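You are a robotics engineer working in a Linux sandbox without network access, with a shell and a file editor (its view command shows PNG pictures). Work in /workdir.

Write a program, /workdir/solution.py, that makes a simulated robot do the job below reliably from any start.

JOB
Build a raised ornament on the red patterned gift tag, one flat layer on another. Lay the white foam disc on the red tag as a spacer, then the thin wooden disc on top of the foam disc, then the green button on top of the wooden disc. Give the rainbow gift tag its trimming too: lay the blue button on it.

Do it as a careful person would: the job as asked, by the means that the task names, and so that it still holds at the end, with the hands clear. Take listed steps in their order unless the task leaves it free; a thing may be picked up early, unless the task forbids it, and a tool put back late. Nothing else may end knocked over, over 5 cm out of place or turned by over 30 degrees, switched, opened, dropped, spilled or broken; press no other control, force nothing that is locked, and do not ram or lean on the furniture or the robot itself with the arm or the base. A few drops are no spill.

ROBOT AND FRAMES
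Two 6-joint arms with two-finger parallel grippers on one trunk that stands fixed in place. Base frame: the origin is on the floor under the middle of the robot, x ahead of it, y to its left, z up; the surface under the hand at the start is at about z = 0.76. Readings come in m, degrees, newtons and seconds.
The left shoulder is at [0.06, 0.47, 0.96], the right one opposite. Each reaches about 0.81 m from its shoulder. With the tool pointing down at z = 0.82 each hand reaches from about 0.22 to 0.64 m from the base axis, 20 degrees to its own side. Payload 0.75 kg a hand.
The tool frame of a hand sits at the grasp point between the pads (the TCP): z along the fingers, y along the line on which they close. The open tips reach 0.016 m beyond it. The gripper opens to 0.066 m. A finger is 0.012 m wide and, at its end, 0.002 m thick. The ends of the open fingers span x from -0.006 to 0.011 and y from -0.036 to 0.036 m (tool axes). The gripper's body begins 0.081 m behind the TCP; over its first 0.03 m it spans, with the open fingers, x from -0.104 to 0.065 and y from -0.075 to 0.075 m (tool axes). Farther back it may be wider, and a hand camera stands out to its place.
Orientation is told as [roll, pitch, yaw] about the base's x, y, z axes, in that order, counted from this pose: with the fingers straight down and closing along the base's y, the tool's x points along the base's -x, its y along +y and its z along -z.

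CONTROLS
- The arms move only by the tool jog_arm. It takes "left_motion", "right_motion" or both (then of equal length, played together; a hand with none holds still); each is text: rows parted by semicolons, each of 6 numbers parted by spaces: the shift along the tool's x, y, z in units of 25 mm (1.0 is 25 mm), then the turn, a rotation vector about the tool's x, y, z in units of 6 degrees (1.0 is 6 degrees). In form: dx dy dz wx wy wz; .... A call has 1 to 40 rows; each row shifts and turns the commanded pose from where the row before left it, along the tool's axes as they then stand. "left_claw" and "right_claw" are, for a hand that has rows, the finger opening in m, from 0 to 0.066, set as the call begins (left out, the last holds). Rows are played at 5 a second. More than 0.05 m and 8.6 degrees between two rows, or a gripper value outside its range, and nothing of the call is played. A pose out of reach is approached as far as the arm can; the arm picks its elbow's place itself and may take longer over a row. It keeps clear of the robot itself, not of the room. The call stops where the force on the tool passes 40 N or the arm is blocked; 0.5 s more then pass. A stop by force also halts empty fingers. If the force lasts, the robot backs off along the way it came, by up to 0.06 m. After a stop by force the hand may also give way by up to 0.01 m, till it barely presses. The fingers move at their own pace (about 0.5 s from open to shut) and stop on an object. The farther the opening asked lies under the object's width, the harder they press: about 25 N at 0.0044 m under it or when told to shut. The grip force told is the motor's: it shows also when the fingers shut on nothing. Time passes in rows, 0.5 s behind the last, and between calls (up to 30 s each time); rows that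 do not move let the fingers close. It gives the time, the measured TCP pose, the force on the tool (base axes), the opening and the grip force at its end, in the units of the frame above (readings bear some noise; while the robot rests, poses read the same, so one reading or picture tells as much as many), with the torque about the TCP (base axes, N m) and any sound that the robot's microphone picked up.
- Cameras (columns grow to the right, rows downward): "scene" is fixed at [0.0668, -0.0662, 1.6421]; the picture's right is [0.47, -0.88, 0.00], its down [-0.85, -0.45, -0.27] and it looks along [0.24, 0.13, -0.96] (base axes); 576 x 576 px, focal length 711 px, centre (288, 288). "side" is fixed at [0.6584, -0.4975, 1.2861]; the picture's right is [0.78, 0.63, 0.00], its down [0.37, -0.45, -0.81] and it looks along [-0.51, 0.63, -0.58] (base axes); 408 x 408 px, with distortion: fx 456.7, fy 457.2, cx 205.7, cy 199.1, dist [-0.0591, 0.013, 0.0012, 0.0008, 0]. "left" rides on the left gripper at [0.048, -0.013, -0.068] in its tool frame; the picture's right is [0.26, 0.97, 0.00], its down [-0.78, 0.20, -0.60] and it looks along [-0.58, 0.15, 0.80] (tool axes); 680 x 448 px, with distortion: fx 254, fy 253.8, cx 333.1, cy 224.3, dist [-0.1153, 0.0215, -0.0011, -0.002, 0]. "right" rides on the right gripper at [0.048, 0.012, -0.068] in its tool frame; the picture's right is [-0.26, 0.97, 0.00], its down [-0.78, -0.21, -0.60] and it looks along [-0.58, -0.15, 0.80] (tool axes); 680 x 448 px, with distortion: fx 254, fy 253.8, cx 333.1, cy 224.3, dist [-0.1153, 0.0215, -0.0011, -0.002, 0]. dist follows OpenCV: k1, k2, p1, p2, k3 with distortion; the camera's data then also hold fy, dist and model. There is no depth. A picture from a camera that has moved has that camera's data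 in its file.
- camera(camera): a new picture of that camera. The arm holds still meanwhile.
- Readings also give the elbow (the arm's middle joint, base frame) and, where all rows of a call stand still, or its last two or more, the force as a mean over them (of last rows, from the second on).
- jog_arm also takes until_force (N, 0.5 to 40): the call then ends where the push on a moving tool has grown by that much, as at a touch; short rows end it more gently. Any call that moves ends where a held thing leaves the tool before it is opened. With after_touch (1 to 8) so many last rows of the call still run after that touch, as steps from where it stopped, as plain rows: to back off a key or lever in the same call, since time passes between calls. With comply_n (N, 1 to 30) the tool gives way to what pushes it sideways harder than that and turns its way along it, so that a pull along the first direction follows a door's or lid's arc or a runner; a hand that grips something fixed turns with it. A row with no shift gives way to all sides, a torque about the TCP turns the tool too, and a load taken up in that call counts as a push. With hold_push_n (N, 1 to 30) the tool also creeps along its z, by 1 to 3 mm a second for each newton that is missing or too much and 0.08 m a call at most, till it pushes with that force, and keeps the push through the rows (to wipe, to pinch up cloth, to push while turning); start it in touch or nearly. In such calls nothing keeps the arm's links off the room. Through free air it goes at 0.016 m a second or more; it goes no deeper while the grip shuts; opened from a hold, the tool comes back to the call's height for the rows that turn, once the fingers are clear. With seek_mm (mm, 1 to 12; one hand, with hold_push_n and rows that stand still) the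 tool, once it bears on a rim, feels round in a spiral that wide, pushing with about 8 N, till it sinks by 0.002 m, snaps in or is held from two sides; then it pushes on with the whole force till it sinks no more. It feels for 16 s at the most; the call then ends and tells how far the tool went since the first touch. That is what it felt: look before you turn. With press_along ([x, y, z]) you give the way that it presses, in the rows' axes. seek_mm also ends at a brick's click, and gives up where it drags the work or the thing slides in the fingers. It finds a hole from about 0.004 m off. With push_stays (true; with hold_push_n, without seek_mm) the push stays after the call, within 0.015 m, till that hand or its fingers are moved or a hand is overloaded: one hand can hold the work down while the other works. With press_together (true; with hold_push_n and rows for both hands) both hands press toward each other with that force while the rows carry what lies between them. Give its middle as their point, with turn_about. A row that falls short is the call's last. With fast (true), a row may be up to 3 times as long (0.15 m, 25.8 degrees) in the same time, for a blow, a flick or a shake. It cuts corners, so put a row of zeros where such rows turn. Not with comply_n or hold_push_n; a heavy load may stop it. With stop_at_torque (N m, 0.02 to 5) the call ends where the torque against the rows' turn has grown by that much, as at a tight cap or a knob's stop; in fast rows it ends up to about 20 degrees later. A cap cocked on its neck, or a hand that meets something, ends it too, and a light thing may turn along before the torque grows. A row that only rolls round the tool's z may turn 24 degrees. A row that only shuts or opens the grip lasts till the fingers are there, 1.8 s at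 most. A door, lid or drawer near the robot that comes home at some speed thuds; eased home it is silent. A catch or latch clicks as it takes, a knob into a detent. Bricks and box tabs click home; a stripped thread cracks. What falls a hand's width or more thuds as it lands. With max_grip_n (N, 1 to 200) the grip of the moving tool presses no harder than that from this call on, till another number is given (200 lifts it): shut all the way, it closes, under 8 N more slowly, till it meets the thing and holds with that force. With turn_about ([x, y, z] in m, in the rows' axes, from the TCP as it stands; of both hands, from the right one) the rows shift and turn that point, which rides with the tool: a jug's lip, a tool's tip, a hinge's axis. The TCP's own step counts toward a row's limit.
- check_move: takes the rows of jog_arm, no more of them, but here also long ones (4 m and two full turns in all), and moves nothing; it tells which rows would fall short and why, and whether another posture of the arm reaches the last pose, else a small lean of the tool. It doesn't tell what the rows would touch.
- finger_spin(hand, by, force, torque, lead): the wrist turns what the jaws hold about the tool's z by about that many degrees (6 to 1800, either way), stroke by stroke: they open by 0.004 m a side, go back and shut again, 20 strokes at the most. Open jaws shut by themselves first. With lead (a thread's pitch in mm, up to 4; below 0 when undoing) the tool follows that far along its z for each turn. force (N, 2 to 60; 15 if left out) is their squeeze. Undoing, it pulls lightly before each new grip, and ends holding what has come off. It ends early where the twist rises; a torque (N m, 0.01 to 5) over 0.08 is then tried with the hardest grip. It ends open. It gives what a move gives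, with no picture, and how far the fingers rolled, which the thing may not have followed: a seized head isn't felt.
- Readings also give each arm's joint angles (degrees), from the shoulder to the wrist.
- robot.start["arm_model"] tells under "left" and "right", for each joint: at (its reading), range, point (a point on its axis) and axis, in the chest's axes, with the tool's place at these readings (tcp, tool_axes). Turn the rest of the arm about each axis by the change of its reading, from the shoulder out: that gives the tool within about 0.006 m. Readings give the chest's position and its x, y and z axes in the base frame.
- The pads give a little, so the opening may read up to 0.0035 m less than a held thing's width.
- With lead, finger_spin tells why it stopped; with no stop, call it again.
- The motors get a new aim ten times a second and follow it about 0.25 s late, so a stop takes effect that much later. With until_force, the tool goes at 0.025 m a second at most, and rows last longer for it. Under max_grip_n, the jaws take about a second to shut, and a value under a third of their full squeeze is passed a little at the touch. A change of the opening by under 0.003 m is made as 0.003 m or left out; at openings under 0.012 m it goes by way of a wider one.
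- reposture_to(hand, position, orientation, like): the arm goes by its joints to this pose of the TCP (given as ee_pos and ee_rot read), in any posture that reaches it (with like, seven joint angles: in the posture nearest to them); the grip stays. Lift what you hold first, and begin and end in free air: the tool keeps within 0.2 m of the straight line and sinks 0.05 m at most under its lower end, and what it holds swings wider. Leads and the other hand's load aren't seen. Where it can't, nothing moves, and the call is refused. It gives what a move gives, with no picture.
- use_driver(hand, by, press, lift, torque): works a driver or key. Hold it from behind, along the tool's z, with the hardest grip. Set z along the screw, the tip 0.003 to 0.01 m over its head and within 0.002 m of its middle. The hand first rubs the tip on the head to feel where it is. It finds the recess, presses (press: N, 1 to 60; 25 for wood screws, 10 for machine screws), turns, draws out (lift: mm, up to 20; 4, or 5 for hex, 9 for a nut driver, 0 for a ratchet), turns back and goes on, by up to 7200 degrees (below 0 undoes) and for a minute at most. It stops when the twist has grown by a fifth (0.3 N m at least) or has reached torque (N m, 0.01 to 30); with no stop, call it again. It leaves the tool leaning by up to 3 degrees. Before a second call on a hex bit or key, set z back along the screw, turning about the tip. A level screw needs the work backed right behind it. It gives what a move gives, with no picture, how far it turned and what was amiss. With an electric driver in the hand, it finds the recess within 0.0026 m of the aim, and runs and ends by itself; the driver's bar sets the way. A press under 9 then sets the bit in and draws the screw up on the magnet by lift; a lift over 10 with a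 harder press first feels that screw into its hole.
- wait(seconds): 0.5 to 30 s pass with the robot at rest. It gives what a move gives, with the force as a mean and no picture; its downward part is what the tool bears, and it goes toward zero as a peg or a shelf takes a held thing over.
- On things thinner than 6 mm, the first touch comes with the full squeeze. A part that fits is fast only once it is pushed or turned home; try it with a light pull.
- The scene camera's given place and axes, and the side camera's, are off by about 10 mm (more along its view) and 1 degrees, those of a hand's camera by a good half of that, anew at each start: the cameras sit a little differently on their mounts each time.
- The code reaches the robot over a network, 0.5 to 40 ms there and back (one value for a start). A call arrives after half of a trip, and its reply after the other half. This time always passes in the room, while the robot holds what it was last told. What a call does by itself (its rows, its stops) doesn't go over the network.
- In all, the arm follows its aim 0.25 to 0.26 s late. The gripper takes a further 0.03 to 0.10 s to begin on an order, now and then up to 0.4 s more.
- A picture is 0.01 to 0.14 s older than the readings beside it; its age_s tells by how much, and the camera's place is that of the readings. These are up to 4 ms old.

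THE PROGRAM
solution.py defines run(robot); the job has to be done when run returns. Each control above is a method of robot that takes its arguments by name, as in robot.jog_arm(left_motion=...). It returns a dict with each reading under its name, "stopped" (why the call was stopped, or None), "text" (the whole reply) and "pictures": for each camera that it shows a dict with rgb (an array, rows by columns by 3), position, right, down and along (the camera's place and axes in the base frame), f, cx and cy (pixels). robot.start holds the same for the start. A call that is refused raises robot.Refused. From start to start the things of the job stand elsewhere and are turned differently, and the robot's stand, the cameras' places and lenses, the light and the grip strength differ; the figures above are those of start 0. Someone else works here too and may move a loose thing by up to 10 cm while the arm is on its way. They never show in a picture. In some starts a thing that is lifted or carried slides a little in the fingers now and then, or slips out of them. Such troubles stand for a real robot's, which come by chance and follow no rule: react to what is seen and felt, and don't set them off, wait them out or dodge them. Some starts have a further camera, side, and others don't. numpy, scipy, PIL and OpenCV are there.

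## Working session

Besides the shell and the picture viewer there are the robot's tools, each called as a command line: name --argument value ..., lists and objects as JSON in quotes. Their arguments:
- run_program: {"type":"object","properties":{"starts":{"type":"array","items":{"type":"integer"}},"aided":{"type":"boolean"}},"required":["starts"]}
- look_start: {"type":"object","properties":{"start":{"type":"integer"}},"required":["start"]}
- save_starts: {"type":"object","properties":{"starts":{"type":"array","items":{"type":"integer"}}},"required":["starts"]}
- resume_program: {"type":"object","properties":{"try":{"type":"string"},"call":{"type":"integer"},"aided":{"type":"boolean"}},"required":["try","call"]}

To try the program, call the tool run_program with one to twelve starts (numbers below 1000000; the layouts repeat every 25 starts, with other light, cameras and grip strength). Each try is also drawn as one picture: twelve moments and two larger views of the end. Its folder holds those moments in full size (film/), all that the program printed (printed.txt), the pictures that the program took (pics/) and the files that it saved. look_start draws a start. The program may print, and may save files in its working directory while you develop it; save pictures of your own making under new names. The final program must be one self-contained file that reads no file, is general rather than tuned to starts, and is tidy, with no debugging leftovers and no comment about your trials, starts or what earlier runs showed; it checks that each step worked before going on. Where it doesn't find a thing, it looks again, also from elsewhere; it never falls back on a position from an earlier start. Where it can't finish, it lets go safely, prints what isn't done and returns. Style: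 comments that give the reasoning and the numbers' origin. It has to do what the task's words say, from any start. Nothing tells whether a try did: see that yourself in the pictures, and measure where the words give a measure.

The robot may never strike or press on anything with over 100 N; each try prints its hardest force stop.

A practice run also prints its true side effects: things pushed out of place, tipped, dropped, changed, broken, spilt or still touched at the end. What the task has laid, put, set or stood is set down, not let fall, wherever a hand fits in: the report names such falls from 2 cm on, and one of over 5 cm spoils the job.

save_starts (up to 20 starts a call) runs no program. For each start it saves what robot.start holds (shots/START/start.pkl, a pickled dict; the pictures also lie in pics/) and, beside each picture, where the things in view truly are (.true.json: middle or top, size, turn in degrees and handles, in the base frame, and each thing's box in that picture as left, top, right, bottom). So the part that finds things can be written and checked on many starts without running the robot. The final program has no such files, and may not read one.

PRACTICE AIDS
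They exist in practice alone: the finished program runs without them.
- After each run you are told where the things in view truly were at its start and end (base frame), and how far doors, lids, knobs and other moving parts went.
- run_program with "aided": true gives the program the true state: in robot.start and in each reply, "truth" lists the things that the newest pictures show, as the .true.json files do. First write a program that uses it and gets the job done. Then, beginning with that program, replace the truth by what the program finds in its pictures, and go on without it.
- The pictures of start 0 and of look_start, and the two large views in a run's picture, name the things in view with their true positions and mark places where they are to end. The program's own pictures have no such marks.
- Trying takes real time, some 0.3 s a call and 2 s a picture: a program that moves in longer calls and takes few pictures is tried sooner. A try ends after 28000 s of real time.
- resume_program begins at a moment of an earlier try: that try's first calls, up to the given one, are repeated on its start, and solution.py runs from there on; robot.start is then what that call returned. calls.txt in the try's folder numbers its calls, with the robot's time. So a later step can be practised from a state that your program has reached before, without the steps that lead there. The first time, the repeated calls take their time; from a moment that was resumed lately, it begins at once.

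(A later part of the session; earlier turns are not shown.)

```bash
cd /workdir; ls; ls runs; cat runs/010_start0/printed.txt; ls runs/010_start0 runs/010_start0/film
```

```text
__pycache__
dev
pics
runs
shots
solution.py
src
start0
003_start0
004_start0
004_start2
004_start4
005_start0
006_start2
007_start2
008_start2
009_start2
010_start0
    8 #3 p1    TRUE foam (0.439, 0.065, 0.763) 0 106.0
    8 #3 p1    TRUE red (0.298, -0.08, 0.76) 0 -168.0
    8 #3 p1    TRUE wood (0.374, 0.045, 0.762) 0 102.0
    8 #3 p1    TRUE green (0.443, -0.172, 0.761) 0 140.0
    8 #3 p1    TRUE blue (0.458, 0.105, 0.761) 0 61.0
    8 #3 p1    TRUE rainbow (0.324, 0.184, 0.761) 0 -41.0
   21 #11 p4 cal left 1.0 [0.6131151914596558, 0.5976146459579468, 0.5819950103759766] [-2.5  2.1  9.   0.2 -0.4 -0.2] [-1.4  1.9  1.7  1.2  3.4 -2.9] [  5.2  -5.4 -12.    0.6   0.2  -0. ]
   40 #19 p7 cal right 0.9852941176470589 [0.6136636137962341, 0.5996466279029846, 0.582278311252594, 0.581093430519104, 0.5974200367927551, 0.6079562306404114] [4.4 4.7 5.7 0.3 0.3 0.2] [-1.3 -4.2  0.4 -0.7  0.2 -3. ] [  9.4  -2.3 -15.8   0.6   0.3   0.4]
   40 #20 p8 locate red gift tag [ 0.296 -0.084  0.76 ] 285.0 1.17
   40 #20 p8 locate rainbow gift tag [0.32  0.182 0.76 ] 50.0 1.05
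   40 #20 p8 locate blue button [0.456 0.102 0.76 ] 0.99
   40 #20 p8 locate green button [ 0.441 -0.176  0.76 ] 0.98
   40 #20 p8 locate wooden disc [0.371 0.042 0.76 ] 0.76
   40 #20 p8 locate white foam disc [0.437 0.062 0.76 ] 0.79
   40 #20 p8 plan white foam disc left 1.2 [  8.     -47.2469 -66.9139] red gift tag
   61 #23 p9 look left 0.72 [ 2.2  6.5 -0.7  2.   2.9 -2.7]
   61 #23 p9 close white foam disc 0.79
   61 #23 p9 measure white foam disc [0.4368 0.0633 0.76  ] [-0.2  0.3  0. ] 0.67
   67 #27 p10 look left 0.7 [ 2.2  6.9 -0.7  2.   2.9 -2.8]
   67 #27 p10 measure white foam disc [0.4365 0.0638 0.76  ] [-0.2  0.5  0. ] 0.66
   71 #32 p10 felt True 0.22 [-0.3  0.1  0.2  0.1  0.3  0.4]
   74 #34 p10 grip 0.0255 lifted 0.9 [-0.9  1.4  1.   0.5  0.6  0.4]
   83 #39 p11    TRUE foam (0.303, -0.08, 0.779) 2 87.0
   83 #39 p11 look left 0.57 [ 4.4  7.1 -0.1  2.8  2.  -2.9]
   83 #40 p12 locate red gift tag [ 0.296 -0.084  0.76 ] 285.0 0.76
   94 #50 p12 felt True [ 0.  -0.3 -0.6 -0.  -0.1 -0.1]
   96 #52 p13    TRUE foam (0.299, -0.082, 0.767) 0 88.0
   96 #52 p13 look left 0.59 [ 4.4  7.2 -0.1  2.8  1.9 -2.8]
   96 #52 p13 measure white foam disc [ 0.2972 -0.0864  0.7604] [ 1.  -2.8  0. ] 0.47
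   96 #52 p13 off [ 1.2 -2.4  0. ] [ 1.2 -0.2 20.2]
  101 #57 p14    TRUE foam (0.3, -0.077, 0.795) 2 88.0
  101 #57 p14 look left 0.57 [ 4.   7.1 -0.2  2.8  1.9 -3. ]
  101 #57 p14 measure white foam disc [ 0.3022 -0.0881  0.7604] [ 5.  -1.8  0. ] 0.48
  111 #61 p15    TRUE foam (0.301, -0.064, 0.764) 0 93.0
  111 #61 p15 locate red gift tag [ 0.296 -0.084  0.76 ] 285.0 0.97
  111 #61 p15 locate rainbow gift tag [0.32  0.182 0.76 ] 50.0 1.05
  111 #61 p15 still blue button 0.99
  111 #61 p15 still green button 0.98
  111 #61 p15 still wooden disc 0.78
  111 #61 p15 still white foam disc 0.0
  111 #61 p15 locate white foam disc [ 0.298 -0.068  0.76 ] 1.0
  111 #61 p15 plan wooden disc left 0.8 [  4.     -53.9814 -66.1327] white foam disc
  120 #64 p16 look left 0.67 [ 2.5  6.9  0.1  2.1  2.7 -2.7]
  120 #64 p16 close wooden disc 0.81
  120 #64 p16 measure wooden disc [0.372  0.0427 0.76  ] [ 0.  -0.3  0. ] 0.62
  124 #67 p17 look left 0.57 [ 2.5  7.1  0.3  2.2  2.6 -2.7]
  124 #67 p17 measure wooden disc [0.3717 0.0425 0.76  ] [-0.2 -0.3  0. ] 0.6
  128 #72 p17 felt True 0.03 [-0.8  0.   0.  -0.2 -0.1 -0.1]
  132 #74 p17 grip 0.0238 lifted 0.6 [-1.2  2.6  0.6  0.6  0.  -0.3]
  139 #79 p18    TRUE wood (0.302, -0.062, 0.782) 1 89.0
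  139 #79 p18 look left 0.57 [ 3.7  7.3  0.6  2.6  2.4 -2.9]
  139 #79 p18 measure white foam disc [ 0.2986 -0.0665  0.7604] [0.7 1.5 0. ] 0.84
  153 #93 p18 felt True [-0.4 -1.1 -4.  -0.3  0.  -0.2]
  155 #95 p19    TRUE foam (0.302, -0.066, 0.763) 0 93.0
  155 #95 p19    TRUE wood (0.301, -0.063, 0.769) 0 90.0
  155 #95 p19 look left 0.58 [ 3.9  7.4  0.3  2.6  2.2 -2.9]
  155 #95 p19 measure wooden disc [ 0.2985 -0.0648  0.7674] [-0.2  1.5  0. ] 0.74
  155 #95 p19 off [-0.1  1.7  0. ] [ 3.4  0.4 15.6]
  168 #107 p19 felt True [-0.2 -0.8 -2.1 -0.1 -0.   0.1]
  170 #109 p20    TRUE wood (0.3, -0.064, 0.768) 0 90.0
  170 #109 p20 look left 0.55 [ 3.9  7.2  0.3  2.6  2.2 -2.8]
  170 #109 p20 measure wooden disc [ 0.2962 -0.0646  0.7674] [-1.5  1.3  0. ] 0.79
  170 #109 p20 off [-2.5  1.9  0. ] [ 5.1 -0.5 14.2]
  183 #121 p20 felt True [ 0.1 -1.2 -0.9 -0.2 -0.1  0. ]
  185 #123 p21    TRUE foam (0.303, -0.068, 0.764) 0 93.0
  185 #123 p21    TRUE wood (0.302, -0.065, 0.769) 0 90.0
  185 #123 p21 look left 0.56 [ 3.8  7.3  0.4  2.7  2.2 -2.8]
  185 #123 p21 measure wooden disc [ 0.2998 -0.0678  0.7674] [ 1.2 -1.3  0. ] 0.79
  185 #123 p21 off [ 1.1 -1.3  0. ] [ 3.5  0.2 15.4]
  193 #130 p22    TRUE foam (0.302, -0.067, 0.764) 0 93.0
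  193 #130 p22    TRUE wood (0.302, -0.04, 0.766) 17 95.0
  193 #130 p22 look left 0.57 [ 3.6  7.6  1.1  2.7  2.4 -3. ]
  193 #130 p22 measure wooden disc [ 0.2973 -0.0628  0.7674] [-2.5  5.   0. ] 0.17
  202 #133 p23 locate red gift tag [ 0.296 -0.084  0.76 ] 285.0 0.82
  202 #133 p23 locate rainbow gift tag [0.32  0.182 0.76 ] 50.0 1.05
  202 #133 p23 still blue button 0.99
  202 #133 p23 still green button 0.98
  202 #133 p23 still wooden disc 0.0
  202 #133 p23 locate wooden disc [ 0.3   -0.044  0.76 ] 1.0
  202 #133 p23 still white foam disc 0.91
  202 #133 p23 plan wooden disc right 0.3 [ 0.     83.1094 59.3938] white foam disc
  211 #136 p24 look right 0.61 [-1.5 -3.6 -0.2 -0.9 -0.3 -3.1]
  211 #136 p24 close wooden disc 1.0
  211 #136 p24 measure wooden disc [ 0.3004 -0.0433  0.7604] [ 0.5 -0.3  0. ] 0.83
  219 #141 p25 look right 0.63 [-1.5 -3.8 -0.4 -0.7 -0.1 -3. ]
  219 #141 p25 measure wooden disc [ 0.3004 -0.043   0.7604] [0.  0.3 0. ] 0.82
  223 #146 p25 felt True 0.36 [ 0.2 -0.3  0.4  0.4 -0.2  0.3]
  226 #148 p25 grip 0.0238 lifted 2.2 [-0.1 -2.   2.6 -0.3  0.3  0.3]
  230 #151 p26    TRUE foam (0.302, -0.069, 0.764) 0 92.0
  230 #151 p26    TRUE wood (0.302, -0.065, 0.785) 16 71.0
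  230 #151 p26 look right 0.58 [-0.9 -3.2 -0.7 -0.8 -0.1 -3. ]
  230 #151 p26 measure white foam disc [ 0.2996 -0.0705  0.7604] [ 1. -4.  0.] 0.6
  245 #166 p26 felt True [-0.6  0.9 -5.4  0.  -0.   0. ]
  247 #168 p27    TRUE foam (0.301, -0.071, 0.763) 0 92.0
  247 #168 p27    TRUE red (0.298, -0.081, 0.76) 0 -168.0
  247 #168 p27    TRUE wood (0.3, -0.069, 0.77) 7 70.0
  247 #168 p27 look right 0.58 [-0.8 -3.3 -0.6 -0.8 -0.1 -3.1]
  247 #168 p27 measure wooden disc [ 0.2973 -0.0724  0.7674] [-1.2 -1.3  0. ] 0.75
  247 #168 p27 off [-2.4 -1.9  0. ] [ 4.   0.4 15.1]
  257 #178 p27 felt True [-0.5 -0.3 -1.8 -0.1  0.2 -0.1]
  260 #180 p28    TRUE foam (0.3, -0.072, 0.763) 0 92.0
  260 #180 p28    TRUE wood (0.301, -0.069, 0.769) 7 70.0
  260 #180 p28 look right 0.57 [-0.7 -3.3 -0.5 -0.8 -0.1 -3.1]
  260 #180 p28 measure wooden disc [ 0.2983 -0.0721  0.7674] [-0.2  0.   0. ] 0.72
  260 #180 p28 off [-1.4 -1.6  0. ] [ 4.1  0.7 14.6]
  269 #190 p28 felt True [-1.3 -0.6 -1.5 -0.1 -0.  -0.4]
  271 #192 p29    TRUE foam (0.299, -0.072, 0.763) 0 92.0
  271 #192 p29    TRUE wood (0.301, -0.069, 0.77) 7 70.0
  271 #192 p29 look right 0.56 [-0.7 -3.4 -0.7 -0.8 -0.1 -3.1]
  271 #192 p29 measure wooden disc [ 0.2976 -0.0724  0.7674] [0. 0. 0.] 0.73
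  271 #192 p29 off [-2.1 -1.9  0. ] [ 4.1  0.7 14.8]
  275 #196 p30    TRUE foam (0.299, -0.073, 0.764) 0 92.0
  275 #196 p30    TRUE wood (0.301, -0.07, 0.769) 0 69.0
  275 #196 p30 look right 0.59 [-0.6 -3.1 -0.1 -0.8 -0.1 -3. ]
  275 #196 p30 measure wooden disc [ 0.2986 -0.0727  0.7674] [ 1.  -0.3  0. ] 0.77
  275 #196 p30 measure white foam disc [ 0.2966 -0.0735  0.7604] [-3. -3.  0.] 0.55
  282 #199 p31 locate red gift tag [ 0.296 -0.084  0.76 ] 285.0 0.96
  282 #199 p31 locate rainbow gift tag [0.32  0.182 0.76 ] 50.0 1.06
  282 #199 p31 still blue button 0.99
  282 #199 p31 still green button 0.98
  282 #199 p31 still wooden disc 0.97
  282 #199 p31 plan green button right 0.0 [ 0.     37.6579 59.0096] wooden disc
  289 #202 p32 look right 0.59 [-0.6 -3.7  0.4 -0.7  0.3 -3. ]
  289 #202 p32 close green button 1.0
  289 #202 p32 measure green button [ 0.4413 -0.1757  0.76  ] [0.2 0.3 0. ] 0.86
  295 #206 p33 look right 0.6 [-0.6 -3.9  0.4 -0.7  0.3 -3. ]
  295 #206 p33 measure green button [ 0.4413 -0.1757  0.76  ] [0. 0. 0.] 0.86
  298 #210 p33 felt True 0.64 [-1.4  0.1  0.6  0.2  0.4 -0.1]
  301 #212 p33 grip 0.0146 lifted 0.3 [-2.4 -2.   0.5 -0.4  0.7  0.6]
  307 #215 p34    TRUE green (0.302, -0.073, 0.784) 1 162.0
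  307 #215 p34 look right 0.56 [-1.4 -3.6 -0.4 -0.8 -0.2 -3. ]
  307 #215 p34 measure wooden disc [ 0.2978 -0.0734  0.7674] [-0.7 -0.8  0. ] 0.7
  320 #228 p34 felt True [ 0.4  0.5 -3.6  0.2 -0.3  0. ]
  322 #230 p35    TRUE foam (0.3, -0.073, 0.763) 0 92.0
  322 #230 p35    TRUE wood (0.301, -0.071, 0.767) 1 69.0
  322 #230 p35    TRUE green (0.301, -0.072, 0.77) 1 162.0
  322 #230 p35 look right 0.55 [-1.2 -3.9 -0.4 -0.7 -0.2 -3. ]
  322 #230 p35 measure green button [ 0.2965 -0.077   0.7714] [-2. -2.  0.] 0.78
  322 #230 p35 off [-1.4 -3.5  0. ] [ 3.8  0.7 13.3]
  330 #239 p35 felt True [ 0.3  0.8 -0.7  0.3 -0.5 -0. ]
  332 #241 p36    TRUE wood (0.3, -0.073, 0.767) 0 69.0
  332 #241 p36    TRUE green (0.301, -0.07, 0.77) 0 162.0
  332 #241 p36 look right 0.56 [-1.3 -3.7 -0.4 -0.7 -0.2 -3. ]
  332 #241 p36 measure green button [ 0.2972 -0.0741  0.7714] [0. 0. 0.] 0.85
  332 #241 p36 off [-0.7 -0.7  0. ] [ 3.8  0.7 13.2]
  335 #244 p37    TRUE foam (0.3, -0.073, 0.764) 0 92.0
  335 #244 p37    TRUE wood (0.3, -0.074, 0.769) 0 69.0
  335 #244 p37    TRUE green (0.302, -0.071, 0.773) 0 162.0
  335 #244 p37 look right 0.57 [-1.1 -3.6 -0.2 -0.8 -0.1 -3. ]
  335 #244 p37 measure green button [ 0.2989 -0.0749  0.7714] [ 1.7 -0.8  0. ] 0.87
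  335 #244 p37 measure wooden disc [ 0.2971 -0.0764  0.7674] [-0.7 -3.   0. ] 0.55
  342 #247 p38 locate red gift tag [ 0.296 -0.084  0.76 ] 285.0 0.93
  342 #247 p38 locate rainbow gift tag [0.32  0.182 0.76 ] 50.0 1.06
  342 #247 p38 still blue button 0.99
  342 #247 p38 still green button 0.99
  342 #247 p38 plan blue button left 0.0 [  0.     -42.8861 -47.9041] rainbow gift tag
  350 #250 p39 look left 0.63 [ 1.5  5.4  0.5  1.4  3.3 -2.9]
  350 #250 p39 close blue button 1.0
  350 #250 p39 measure blue button [0.4563 0.1027 0.76  ] [ 0.2 -0.3  0. ] 0.87
  357 #255 p40 look left 0.7 [ 1.7  5.7  0.7  1.5  3.4 -2.8]
  357 #255 p40 measure blue button [0.4565 0.103  0.76  ] [0.2 0.3 0. ] 0.87
  361 #260 p40 felt True -0.27 [ 0.4 -0.9 -0.3 -0.4  0.1  0. ]
  365 #262 p40 grip 0.0146 lifted 0.9 [ 0.9  1.3  0.8  0.3  0.2 -0.2]
  371 #266 p41    TRUE blue (0.325, 0.186, 0.778) 1 57.0
  371 #266 p41 look left 0.62 [ 0.9  7.4  0.1  1.8  2.8 -2.6]
  371 #267 p42 locate rainbow gift tag [0.32  0.182 0.76 ] 50.0 0.89
  379 #274 p42 felt True [-1.2  0.7 -1.4  0.1 -0.  -0.2]
  381 #276 p43    TRUE blue (0.321, 0.186, 0.764) 1 56.0
  381 #276 p43 look left 0.62 [ 1.1  7.1  0.3  1.8  2.9 -2.4]
  381 #276 p43 measure blue button [0.3181 0.1846 0.763 ] [ 0.2 -0.3  0. ] 0.8
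  381 #276 p43 off [-1.9  2.6  0. ] [ 3.7  0.  16.2]
  384 #279 p44    TRUE blue (0.321, 0.186, 0.764) 0 56.0
  384 #279 p44 look left 0.62 [ 0.9  7.1  0.6  1.9  3.  -2.4]
  384 #279 p44 measure blue button [0.3181 0.1846 0.763 ] [0. 0. 0.] 0.82
  390 #282 p45 locate red gift tag [ 0.296 -0.084  0.76 ] 285.0 0.93
  390 #282 p45 locate rainbow gift tag [0.32  0.182 0.76 ] 50.0 1.09
  390 #282 p45 still blue button 0.78
  390 #282 p45 still green button 0.99
cpu 42 s
runs/010_start0:
calls.txt
film
film.png
log.pkl
pics
printed.txt
solution.py

runs/010_start0/film:
00_0s.png
01_21s.png
02_60s.png
03_83s.png
04_100s.png
05_125s.png
06_158s.png
07_202s.png
08_237s.png
09_282s.png
10_342s.png
11_390s.png
```

```bash
cd /workdir; wc -l src/*.py dev/*.py; cat src/p0_head.py src/p1_view.py src/p2_find.py
```

```text
    99 src/p0_head.py
   268 src/p1_view.py
   135 src/p2_find.py
   167 src/p3_arm.py
   413 src/p4_job.py
     7 dev/a1.py
    13 dev/a2.py
    48 dev/a3.py
    47 dev/a4.py
    22 dev/a5.py
    47 dev/b1.py
   103 dev/b2.py
    20 dev/b3.py
    17 dev/c1.py
    47 dev/c2.py
    16 dev/d1.py
    13 dev/d2.py
    14 dev/e1.py
    46 dev/f1.py
    26 dev/kin.py
    51 dev/lib.py
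    10 dev/list.py
    11 dev/m2.py
    13 dev/m3.py
    14 dev/mont.py
    23 dev/t_ctl.py
    24 dev/t_ctl2.py
    27 dev/t_ctl3.py
    39 dev/tail.py
  1082 dev/vis.py
  2862 total
"""Stack foam disc, wooden disc and green button on the red gift tag, and lay the blue button on the rainbow tag.

The things are 3 to 7 mm thick, while the arms' readings are off by millimetres and degrees. So all is measured
in the pictures: each hand camera is placed against its own fingertips, and each of its pictures is laid over the
scene camera's picture of the table, which tells where the hand truly is. The last millimetres down are felt.
"""
import copy
from collections import namedtuple

import cv2
import numpy as np
from scipy import ndimage
from scipy.optimize import least_squares
from scipy.spatial.transform import Rotation

MM = 0.001
TABLE = 0.76            # height of the table top, from the task
MAT = 2 * MM            # thickness of the dark craft mat
AREA = (0.19, 0.80, -0.45, 0.45)    # x and y range of the table that the scene camera shows
DISC_AREA = (0.20, 0.68, -0.38, 0.38)       # the part of it that the hands can work in

# Colours are told as log ratios (brightness, red/green, green/blue) less those of the table's wood in the same
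# picture, which takes out exposure and colour cast. The ranges span matt to glossy, with a margin.
Disc = namedtuple("Disc", "name radius height grip rim low high")
FOAM = Disc("white foam disc", 15 * MM, 7 * MM, 8, 0.4, (-0.35, -0.19, -0.32), (0.9, -0.05, -0.12))
WOOD = Disc("wooden disc", 12.5 * MM, 4 * MM, 20, 0.1, (-0.6, -0.04, -0.06), (0.5, 0.10, 0.14))
GREEN = Disc("green button", 8 * MM, 3 * MM, 20, 0.6, (-1.2, -0.85, -0.19), (0.3, -0.19, 0.22))
BLUE = Disc("blue button", 8 * MM, 3 * MM, 20, 0.6, (-1.2, -0.62, -0.90), (0.3, -0.14, -0.33))
DISCS = (FOAM, WOOD, GREEN, BLUE)

# A tag is a rectangle with two cut corners. Its tints (red/green, green/blue) run from the square end to the cut end.
Tag = namedtuple("Tag", "name length width cut height tints")
RED = Tag("red gift tag", 127 * MM, 70 * MM, 20 * MM, 0.4 * MM, ((0.7, -0.36), (0.7, -0.36)))
RAINBOW = Tag("rainbow gift tag", 109 * MM, 60 * MM, 16 * MM, 3 * MM,
              ((0.15, -0.48), (0.05, -0.44), (-0.14, -0.25), (-0.16, -0.17), (-0.11, -0.15), (-0.04, -0.13),
               (0.17, -0.24), (0.21, -0.30)))
TAGS = (RED, RAINBOW)

STEPS = ((FOAM, RED), (WOOD, FOAM), (GREEN, WOOD), (BLUE, RAINBOW))    # what goes on what, in the order asked

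# A fingertip in the tool frame, measured from the fingers' outlines in the hand cameras: its end edge runs along x,
# and the slopes tell how its two long edges spread (x, y outward) for each metre back from the end.
TIP_Z, TIP_NEAR, TIP_FAR, TIP_THICK = 16 * MM, 9.3 * MM, -0.45 * MM, 2 * MM
SLOPE_NEAR, SLOPE_FAR = (0.206, 0.435), (-0.350, 0.097)
OPEN = 0.066

UP = np.array([0.0, 0.0, 1.0])
STRAIGHT_DOWN = np.diag([-1.0, 1.0, -1.0])      # the tool's axes at zero roll, pitch and yaw


# ---------------------------------------------------------------- poses

def pose_of(position, axes):
    pose = np.eye(4)
    pose[:3, :3], pose[:3, 3] = axes, position
    return pose


def apply(pose, points):
    return np.asarray(points) @ pose[:3, :3].T + pose[:3, 3]


def nudged(pose, change):
    """The pose shifted by change[:3] and turned about its own origin by the rotation vector change[3:]."""
    return pose_of(pose[:3, 3] + change[:3], Rotation.from_rotvec(change[3:]).as_matrix() @ pose[:3, :3])


def difference(pose, other):
    """The change for which nudged(other, change) is pose."""
    return np.r_[pose[:3, 3] - other[:3, 3], Rotation.from_matrix(pose[:3, :3] @ other[:3, :3].T).as_rotvec()]


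def shifted(pose, shift):
    return pose_of(pose[:3, 3] + shift, pose[:3, :3])


def square_axes(axes):
    """The true rotation nearest to axes that were told rounded."""
    u, _, v = np.linalg.svd(axes)
    return u @ v


def spread(metres, degrees):
    return np.r_[[metres] * 3, [np.radians(degrees)] * 3]


def circle(count):
    angles = np.arange(count) * 2 * np.pi / count
    return np.c_[np.cos(angles), np.sin(angles)]


def heading(yaw):
    return np.array([np.cos(yaw), np.sin(yaw), 0.0])


def apart(a, b):
    """Distance seen from above."""
    return float(np.hypot(a[0] - b[0], a[1] - b[1]))


# ---------------------------------------------------------------- pictures

def told_pose(picture):
    return pose_of(picture["position"], square_axes(np.array([picture[k] for k in ("right", "down", "along")]).T))


def to_pixels(picture, points):
    """Pixel places of points in the camera's frame; far-off directions are cut, as the lens model folds back there."""
    depth = np.maximum(points[..., 2], np.hypot(points[..., 0], points[..., 1]) / 2.4 + 1e-6)
    x, y = points[..., 0] / depth, points[..., 1] / depth
    k1, k2, p1, p2, k3 = (float(k) for k in picture.get("dist", (0,) * 5))
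    r2 = x * x + y * y
    gain = 1 + r2 * (k1 + r2 * (k2 + r2 * k3))
    u = picture["f"] * (x * gain + 2 * p1 * x * y + p2 * (r2 + 2 * x * x)) + picture["cx"]
    v = picture.get("fy", picture["f"]) * (y * gain + p1 * (r2 + 2 * y * y) + 2 * p2 * x * y) + picture["cy"]
    return np.stack([u, v], -1) - 0.5


def sample(image, pixels):
    return ndimage.map_coordinates(image, [pixels[..., 1], pixels[..., 0]], order=1, mode="nearest")


def blur(image, sigma):
    return cv2.GaussianBlur(image, (0, 0), sigma)


def shrink(mask, cells):
    kernel = np.ones((2 * cells + 1,) * 2, np.uint8)
    return cv2.erode(mask.astype(np.uint8), kernel, borderValue=0) > 0


def grid(area, step, height):
    """Points of a level grid, rows along y and columns along x."""
    x, y = np.meshgrid(np.arange(area[0], area[1], step), np.arange(area[2], area[3], step))
    return np.dstack([x, y, np.full_like(x, height)]).astype(np.float32)


def around(place, reach):
    return place[0] - reach, place[0] + reach, place[1] - reach, place[1] + reach


def is_dark(colour):
    """Dark and without a tint: the robot, or the mat."""
    return (colour[..., 0] < -0.55) & (np.hypot(colour[..., 1] + 0.1, colour[..., 2] + 0.2) < 0.25)


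class View:
    """A picture with the pose of its camera, its colours against the table's, and a mask of the usable pixels."""

    def __init__(self, picture):
        self.picture = picture
        self.pose = told_pose(picture)
        rgb = picture["rgb"].astype(np.float32) + 12        # the 12 calms the grain in dark parts
        logs = np.log(rgb)
        colour = np.dstack([np.log(rgb.mean(2)), logs[..., 0] - logs[..., 1], logs[..., 1] - logs[..., 2]])
        some = cv2.blur(colour, (5, 5))[::4, ::4].reshape(-1, 3)
        bright = some[:, 0] > np.percentile(some[:, 0], 95) - 0.6
        woody = bright & (abs(some[:, 1] - 0.17) < 0.25) & (abs(some[:, 2] - 0.35) < 0.27)
        self.colour = colour - np.median(some[woody if woody.sum() > 100 else bright], 0)
        self.usable = shrink(np.ones(rgb.shape[:2], bool), 2).astype(np.uint8)

    def pixels(self, points):
        points = np.asarray(points)
        return to_pixels(self.picture, apply(np.linalg.inv(self.pose).astype(points.dtype), points))

    def cover(self, points, margin=4):
        """Marks the outline of a convex body, given by its corner points, as not showing the table."""
        outline = cv2.convexHull(np.round(self.pixels(points)).astype(np.int32))
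        cv2.fillConvexPoly(self.usable, outline, 0)
        cv2.polylines(self.usable, [outline], True, 0, 2 * margin)

    def without(self, points):
        """A copy of the view with that body covered."""
        view = copy.copy(self)
        view.usable = self.usable.copy()
        view.cover(points, 2)
        return view

    def from_above(self, points, step):
        """The colours at the points of a grid, and which of them are seen, at 17 degrees to the table or steeper."""
        pixels = self.pixels(points).astype(np.float32)
        distance = np.linalg.norm(points - self.pose[:3, 3].astype(np.float32), axis=-1)
        seen = cv2.remap(self.usable, pixels, None, cv2.INTER_NEAREST) > 0
        seen &= self.pose[2, 3] - points[..., 2] > 0.3 * distance
        source = self.colour
        if seen.any():
            pixels_a_cell = step * self.picture["f"] / np.median(distance[seen])
            if pixels_a_cell > 1.3:
                source = blur(source, 0.4 * pixels_a_cell)
        return cv2.remap(source, pixels, None, cv2.INTER_LINEAR, borderMode=cv2.BORDER_REPLICATE), seen


# ---------------------------------------------------------------- the hand camera against its fingers

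def finger_edges(gap):
    """Points on the three straight edges of each fingertip's outline, with the edges' directions and the side."""
    far = np.array([TIP_FAR, gap / 2, TIP_Z])
    near = np.array([TIP_NEAR, gap / 2, TIP_Z])
    outer = near + [0, TIP_THICK, 0]
    length = 28 * MM                                        # farther back the finger is rounded
    lines = ((far + np.r_[SLOPE_FAR, -1] * length, far, np.linspace(0, 0.93, 14)),
             (far, near, np.linspace(0.2, 0.8, 6)),
             (outer, outer + np.r_[SLOPE_NEAR, -1] * length, np.linspace(0.08, 1, 14)))
    rows = [np.r_[(a + (b - a) * t) * (1, side, 1), (b - a) * (1, side, 1), side]
            for side in (-1, 1) for a, b, parts in lines for t in parts]
    rows = np.array(rows)
    return rows[:, :3], rows[:, 3:6], rows[:, 6]


def finger_outline(picture, mount, gap):
    """Pixel places of the edge points and the normals that point away from the finger."""
    points, directions, sides = finger_edges(gap)
    to_camera = np.linalg.inv(mount)
    pixels = to_pixels(picture, apply(to_camera, points))
    along = to_pixels(picture, apply(to_camera, points + 0.01 * directions)) - pixels
    along /= np.linalg.norm(along, axis=1, keepdims=True)
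    return pixels, np.c_[along[:, 1], -along[:, 0]] * sides[:, None]


def fit_mount(shots, nominal):
    """The camera's pose in the tool frame from (picture, gap) pairs, and the share of edge points that fit it."""
    greys = [np.sqrt(picture["rgb"].astype(np.float32).mean(2) + 4) for picture, _ in shots]
    # The camera sits some 5 mm off its told place: first try all shifts up to 20 mm for the strongest outline.
    steps = np.arange(-19.5, 20, 1.5) * MM
    shifts = np.array(np.meshgrid(steps, steps, steps)).reshape(3, -1).T
    contrast = 0
    for (picture, gap), grey in zip(shots, greys):
        normals = finger_outline(picture, nominal, gap)[1]
        pixels = to_pixels(picture, apply(np.linalg.inv(nominal), finger_edges(gap)[0] - shifts[:, None]))
        soft = blur(grey, 2)
        contrast = contrast + (sample(soft, pixels + 4 * normals) - sample(soft, pixels - 4 * normals)).mean(1)
    change = np.r_[shifts[contrast.argmax()], 0, 0, 0]
    for reach in (8, 4, 2):
        offsets = np.arange(-reach, reach + 0.1, 0.25)
        found = []
        for (picture, gap), grey in zip(shots, greys):
            pixels, normals = finger_outline(picture, nudged(nominal, change), gap)
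            profiles = sample(grey, pixels[:, None] + normals[:, None] * offsets[:, None])
            rise = ndimage.gaussian_filter1d(profiles, 3, axis=1, order=1)
            # A finger in front of the dark mat has no edge; such points are left out.
            found.append((pixels + normals * offsets[rise.argmax(1), None], rise.max(1) > 0.08))

        def misses(trial):
            parts = []
            for (picture, gap), (edges, clear) in zip(shots, found):
                pixels, normals = finger_outline(picture, nudged(nominal, trial), gap)
                parts.append(((edges - pixels) * normals).sum(1) * clear)
            return np.r_[np.concatenate(parts), 0.3 * trial / spread(6 * MM, 0.6)]

        fit = least_squares(misses, change, loss="cauchy", f_scale=0.3, x_scale=spread(MM, 0.6))
        change = fit.x
    fitting = (abs(fit.fun[:-6]) < 0.7) & np.concatenate([clear for _, clear in found])
    return nudged(nominal, change), fitting.mean()


def cover_fingers(view, tool, gap):
    """Masks both fingers, slice by slice; from 30 mm behind the tip on they bulge outward."""
    def slice_at(back, side):
        bulge = 0.9 * max(0.0, back - 30 * MM)
        near, far = TIP_NEAR + SLOPE_NEAR[0] * back, TIP_FAR + SLOPE_FAR[0] * back
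        inner, outer = gap / 2 + SLOPE_FAR[1] * back, gap / 2 + TIP_THICK + SLOPE_NEAR[1] * back + bulge
        return [(x, side * y, TIP_Z - back) for x, y in
                ((far, inner), (near, inner), (near + 0.3 * bulge, outer), (far, outer))]

    for side in (-1, 1):
        for back in np.arange(0, 70, 5) * MM:
            view.cover(apply(tool, slice_at(back, side) + slice_at(back + 5 * MM, side)))


# ---------------------------------------------------------------- the hand camera against the table

def detail(colour, seen):
    """The fine pattern of a top view at an even contrast: wood grain counts, soft shadows and gloss do not."""
    weight = seen.astype(np.float32)[..., None]

    def mean(values, sigma):
        return blur(values * weight, sigma).reshape(values.shape) / (blur(weight, sigma)[..., None] + 1e-6)

    pattern = mean(colour, 1.0) - mean(colour, 3.5)
    strength = mean((pattern ** 2).sum(2, keepdims=True), 5.0)
    return pattern * weight / np.sqrt(strength + 0.02 ** 2), shrink(seen, 3)


class TableMap:
    """The scene camera's picture, used as a map on which the hand cameras' pictures are placed."""

    def __init__(self, view):
        self.view = view

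    def ground(self, camera, step):
        """A grid on the table and on the mat, as far as a camera at that pose sees it well."""
        height = camera[2, 3] - TABLE
        x0, x1, y0, y1 = around(camera[:3, 3] + 0.8 * height * camera[:3, 2], min(2.2 * height, 0.35))
        points = grid((max(x0, AREA[0]), max(x1, AREA[0] + 0.1), y0, y1), step, TABLE)
        colour, seen = self.view.from_above(points, step)
        points[..., 2] += MAT * (blur(is_dark(colour).astype(np.float32), 3 * MM / step) > 0.4)
        return points

    def search(self, view, tool):
        """A first pose for the view: the best match among turns of up to 7.5 degrees about the tool's TCP."""
        step, slack = 5 * MM, 12                            # the scene camera may be off by 50 mm on the table
        points = self.ground(view.pose, step)
        pattern, known = detail(*self.view.from_above(points, step))
        pattern = np.pad(pattern * known[..., None], ((slack, slack), (slack, slack), (0, 0)))
        mount = np.linalg.inv(tool) @ view.pose
        best, best_pose = -np.inf, view.pose
        turns = np.radians(np.arange(-7.5, 8, 3))
        for turn in np.array(np.meshgrid(turns, turns, turns)).reshape(3, -1).T:
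            view.pose = nudged(tool, np.r_[0, 0, 0, turn]) @ mount
            own, seen = detail(*view.from_above(points, step))
            own *= seen[..., None]
            match = cv2.matchTemplate(pattern, own, cv2.TM_CCORR) / np.sqrt((own ** 2).sum() + 1)
            if match.max() > best:
                row, column = np.unravel_index(match.argmax(), match.shape)
                best, best_pose = match.max(), shifted(view.pose, np.array([column - slack, row - slack, 0]) * step)
        view.pose = best_pose

    def equations(self, view, points, step):
        """Normal equations for changes of (the view's pose, the scene camera's pose), and the patterns' likeness."""
        own, seen = detail(*view.from_above(points, step))
        mapped, known = detail(*self.view.from_above(points, step))
        both = seen & known
        if both.sum() < 200:
            return np.zeros((12, 12)), np.zeros(12), 0.0
        dot = [blur((a * b).sum(2), 6)[both] for a, b in ((own, mapped), (own, own), (mapped, mapped))]
        likeness = dot[0] / np.sqrt(dot[1] * dot[2] + 1e-6)
        slope_y, slope_x = (slope[both] for slope in np.gradient((own + mapped) / 2, step, axis=(0, 1)))
        columns = []
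        for camera, sign in ((view.pose, 1), (self.view.pose, -1)):
            # How the pattern slides over the table when that camera is shifted or turned.
            ray = (points[both] - camera[:3, 3])[:, None]
            slope = np.stack([slope_x, slope_y, -(slope_x * ray[..., 0] + slope_y * ray[..., 1]) / ray[..., 2]], -1)
            columns += [sign * slope, sign * np.cross(ray, slope)]
        jacobian = np.concatenate(columns, -1).reshape(-1, 12)
        miss = (own - mapped)[both]
        # Patches that differ (a thing moved, or stands high) count little; about 20 cells share one error.
        weight = np.repeat(np.clip(likeness, 0.05, 1) ** 2 / (1 + (miss ** 2).sum(1)) / 20, 3)
        weighted = jacobian.T * weight
        return weighted @ jacobian, weighted @ miss.ravel(), float(likeness.mean())

    def place(self, views, doubts):
        """Refines the poses of the views, coarse to fine; returns how well each matches the map, from 0 to 1.

        doubts(poses) gives what speaks against the poses (the views', then the scene camera's), in standard
        deviations.
        """
        everyone = list(views) + [self.view]
        size = 6 * len(everyone)
        for step, rounds in ((4 * MM, 5), (2 * MM, 4), (1.3 * MM, 3)):
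            grounds = [self.ground(view.pose, step) for view in views]
            for _ in range(rounds):
                def doubts_after(change):
                    return doubts([nudged(view.pose, part) for view, part in zip(everyone, change.reshape(-1, 6))])

                now = doubts_after(np.zeros(size))
                slopes = np.array([(doubts_after(1e-6 * unit) - now) / 1e-6 for unit in np.eye(size)])
                matrix, vector, likeness = slopes @ slopes.T, -slopes @ now, []
                for i, (view, points) in enumerate(zip(views, grounds)):
                    block, part, alike = self.equations(view, points, step)
                    index = np.r_[6 * i:6 * i + 6, size - 6:size]
                    matrix[np.ix_(index, index)] += block
                    vector[index] += part
                    likeness.append(alike)
                for view, change in zip(everyone, np.linalg.solve(matrix, vector).reshape(-1, 6)):
                    view.pose = nudged(view.pose, change)
        return likeness



# ---------------------------------------------------------------- finding the things

EDGE_WEIGHTS = np.array([1.0, 2.5, 2.5], np.float32)       # tints differ less than brightness, and shadows spare them


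def has_colour(colour, disc):
    return ((colour >= disc.low) & (colour <= disc.high)).all(-1)


def find_disc(view, disc, area, foot=TABLE, avoid=()):
    """The likeliest middle of a disc that rests at height foot, to about 1 mm, and a score from 0 to 1.

    A place scores if it has the disc's colour just inside the rim, and a step to another colour (for wood on
    wood: to the shadow at its foot) nearly all round.
    """
    step = MM
    pad = int(disc.radius / step) + 5
    points = grid(np.array(area) + np.array([-1, 1, -1, 1]) * pad * step, step, foot + disc.height)
    colour, seen = view.from_above(points, step)
    colour = blur(colour, 0.7)
    fits = has_colour(colour, disc) & seen
    ring = np.zeros((2 * pad + 1,) * 2, np.float32)
    cv2.circle(ring, (pad, pad), int(round(disc.radius / step)) - 3, 1, 2)
    likely = cv2.filter2D(fits.astype(np.float32), -1, ring / ring.sum()) > 0.6
    for place in avoid:
        likely &= np.linalg.norm(points[..., :2] - place[:2], axis=-1) > disc.radius
    cells = np.argwhere(likely[pad:-pad, pad:-pad]) + pad

    def on_circle(image, middles, radius):
        offsets = np.round(circle(24) * radius / step).astype(int)
        return image[middles[:, :1] + offsets[:, 1], middles[:, 1:] + offsets[:, 0]]

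    best = (None, 0.0)
    for first in range(0, len(cells), 20000):
        middles = cells[first:first + 20000]
        inside, outside = disc.radius - 1.6 * MM, disc.radius + 1.6 * MM
        fall = (on_circle(colour, middles, inside) - on_circle(colour, middles, outside)) * EDGE_WEIGHTS
        edge = np.tanh(np.maximum(fall[..., 0] / disc.rim, np.hypot(fall[..., 1], fall[..., 2]) / 0.4))
        edge *= on_circle(seen, middles, outside) & on_circle(fits, middles, disc.radius - 3 * MM)
        # The weaker half of the rim decides, so that corners between other things don't pass.
        score = 0.7 * np.sort(edge, axis=1)[:, 3:15].mean(1) + 0.3 * edge.mean(1)
        if score.max() > best[1]:
            best = (np.r_[points[tuple(middles[score.argmax()])][:2], foot].astype(float), float(score.max()))
    return best


def fit_disc(view, disc, guess, reach):
    """The middle of a disc's foot from a close view, which may show only a part of it, and a score from 0 to 1.

    The top rim and the visible half of the foot rim are laid where the colour changes most across them.
    """
    step = 0.25 * MM
    camera = view.pose[:3, 3]
    points = grid(around(guess, disc.radius + reach + 1.5 * disc.height + 3 * MM), step, guess[2] + disc.height)
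    colour, seen = view.from_above(points, step)
    colour = blur(colour, 0.4 * MM / step)
    slope_y, slope_x = np.gradient(colour * EDGE_WEIGHTS, step / MM, axis=(0, 1))
    normals = circle(48)
    top = guess[:2] + normals * disc.radius * 0.98          # the edges are slightly rounded
    facing = normals @ (camera[:2] - guess[:2]) > 0.3 * apart(camera, guess)
    # Seen in the plane of the top, the foot lies a little nearer to the camera.
    foot = top[facing] + (camera[:2] - top[facing]) * disc.height / (camera[2] - guess[2])
    normals = np.r_[normals, normals[facing]]
    shifts = np.argwhere(np.ones((2 * int(reach / step) + 1,) * 2)) - int(reach / step)

    def at(image, places):
        cells = np.round((places - points[0, 0, :2]) / step).astype(int) + shifts[:, None]
        return image[np.clip(cells[..., 1], 0, image.shape[0] - 1), np.clip(cells[..., 0], 0, image.shape[1] - 1)]

    rim, inside = np.r_[top, foot], top - circle(48) * 1.3 * MM
    strength = np.linalg.norm(at(slope_x, rim) * normals[:, :1] + at(slope_y, rim) * normals[:, 1:], axis=-1)
    shown, shown_inside = at(seen, rim), at(seen, inside)
    # Hidden parts count neither way, but a quarter of the rim has to show.
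    score = (strength / (strength + 0.15) * shown).sum(1) / np.maximum(shown.sum(1), len(rim) / 4)
    coloured = (at(has_colour(colour, disc), inside) & shown_inside).sum(1) / np.maximum(shown_inside.sum(1), 1)
    score *= np.minimum(1, 0.2 + 1.2 * coloured)
    return guess + np.r_[shifts[score.argmax()] * step, 0], float(score.max())


def tag_picture(tag, turn, step):
    """The tints of a tag seen from above, with zeros round it."""
    half = int(0.56 * np.hypot(tag.length, tag.width) / step)
    offsets = np.dstack(np.meshgrid(*[np.arange(-half, half + 1) * step] * 2))
    stations = ((np.arange(len(tag.tints)) + 0.5) / len(tag.tints) - 0.5) * tag.length
    along = offsets @ heading(turn)[:2]
    tints = np.dstack([np.interp(along, stations, channel) for channel in np.array(tag.tints).T])
    return (tints * (beyond_tag(tag, turn, offsets) < 0)[..., None]).astype(np.float32)


def beyond_tag(tag, turn, offsets):
    """How far outside a tag's outline the points at these offsets from its middle lie."""
    along = offsets @ heading(turn)[:2]
    across = abs(offsets @ heading(turn + np.pi / 2)[:2]) - tag.width / 2
    corner = (along - tag.length / 2 + across + tag.cut) / np.sqrt(2)
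    return np.max([abs(along) - tag.length / 2, across, corner], axis=0)


def find_tag(views, tag, known=None):
    """A tag's middle and turn from views that may each show a part, and a score: the share of it that is seen right.

    A part alone may fit in several ways, so the known middle and turn are kept if they fit nearly as well.
    """
    step = 2 * MM
    points = grid(np.array(AREA) + (-0.08, 0, 0, 0), step, TABLE)
    total = np.zeros(points.shape[:2] + (2,), np.float32)
    count = np.zeros(points.shape[:2], np.float32)
    for view in views:
        colour, seen = view.from_above(points, step)
        seen &= ~is_dark(colour)                            # an arm is in the way
        if tag is not RED:
            seen &= colour[..., 1] < 0.42                   # the red tag would pass for a very strong pink
        total += colour[..., 1:] * seen[..., None]
        count += seen
    evidence = np.dstack([total / np.maximum(count, 1)[..., None], np.minimum(count, 1)])

    def gains(turn):
        """By how much the tag explains the tints better than bare table does, for each place of its middle."""
        tints = tag_picture(tag, turn, step)
        energy = (tints ** 2).sum(2)
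        gain = cv2.matchTemplate(evidence, np.dstack([2 * tints, -energy]), cv2.TM_CCORR) / energy.sum()
        return np.pad(gain, len(tints) // 2)

    best = (None, 0.0, 0.0)
    for turn in np.radians(np.arange(0, 360, 5)):
        gain = gains(turn)
        if gain.max() > best[2]:
            best = (points.reshape(-1, 3)[gain.argmax()].astype(float), turn, float(gain.max()))
    if known is not None:
        column, row = np.round((known[0] - points[0, 0])[:2] / step).astype(int)
        gain = float(gains(known[1])[row, column])
        if gain > 0.93 * best[2]:
            best = (*known, gain)
    return best
```

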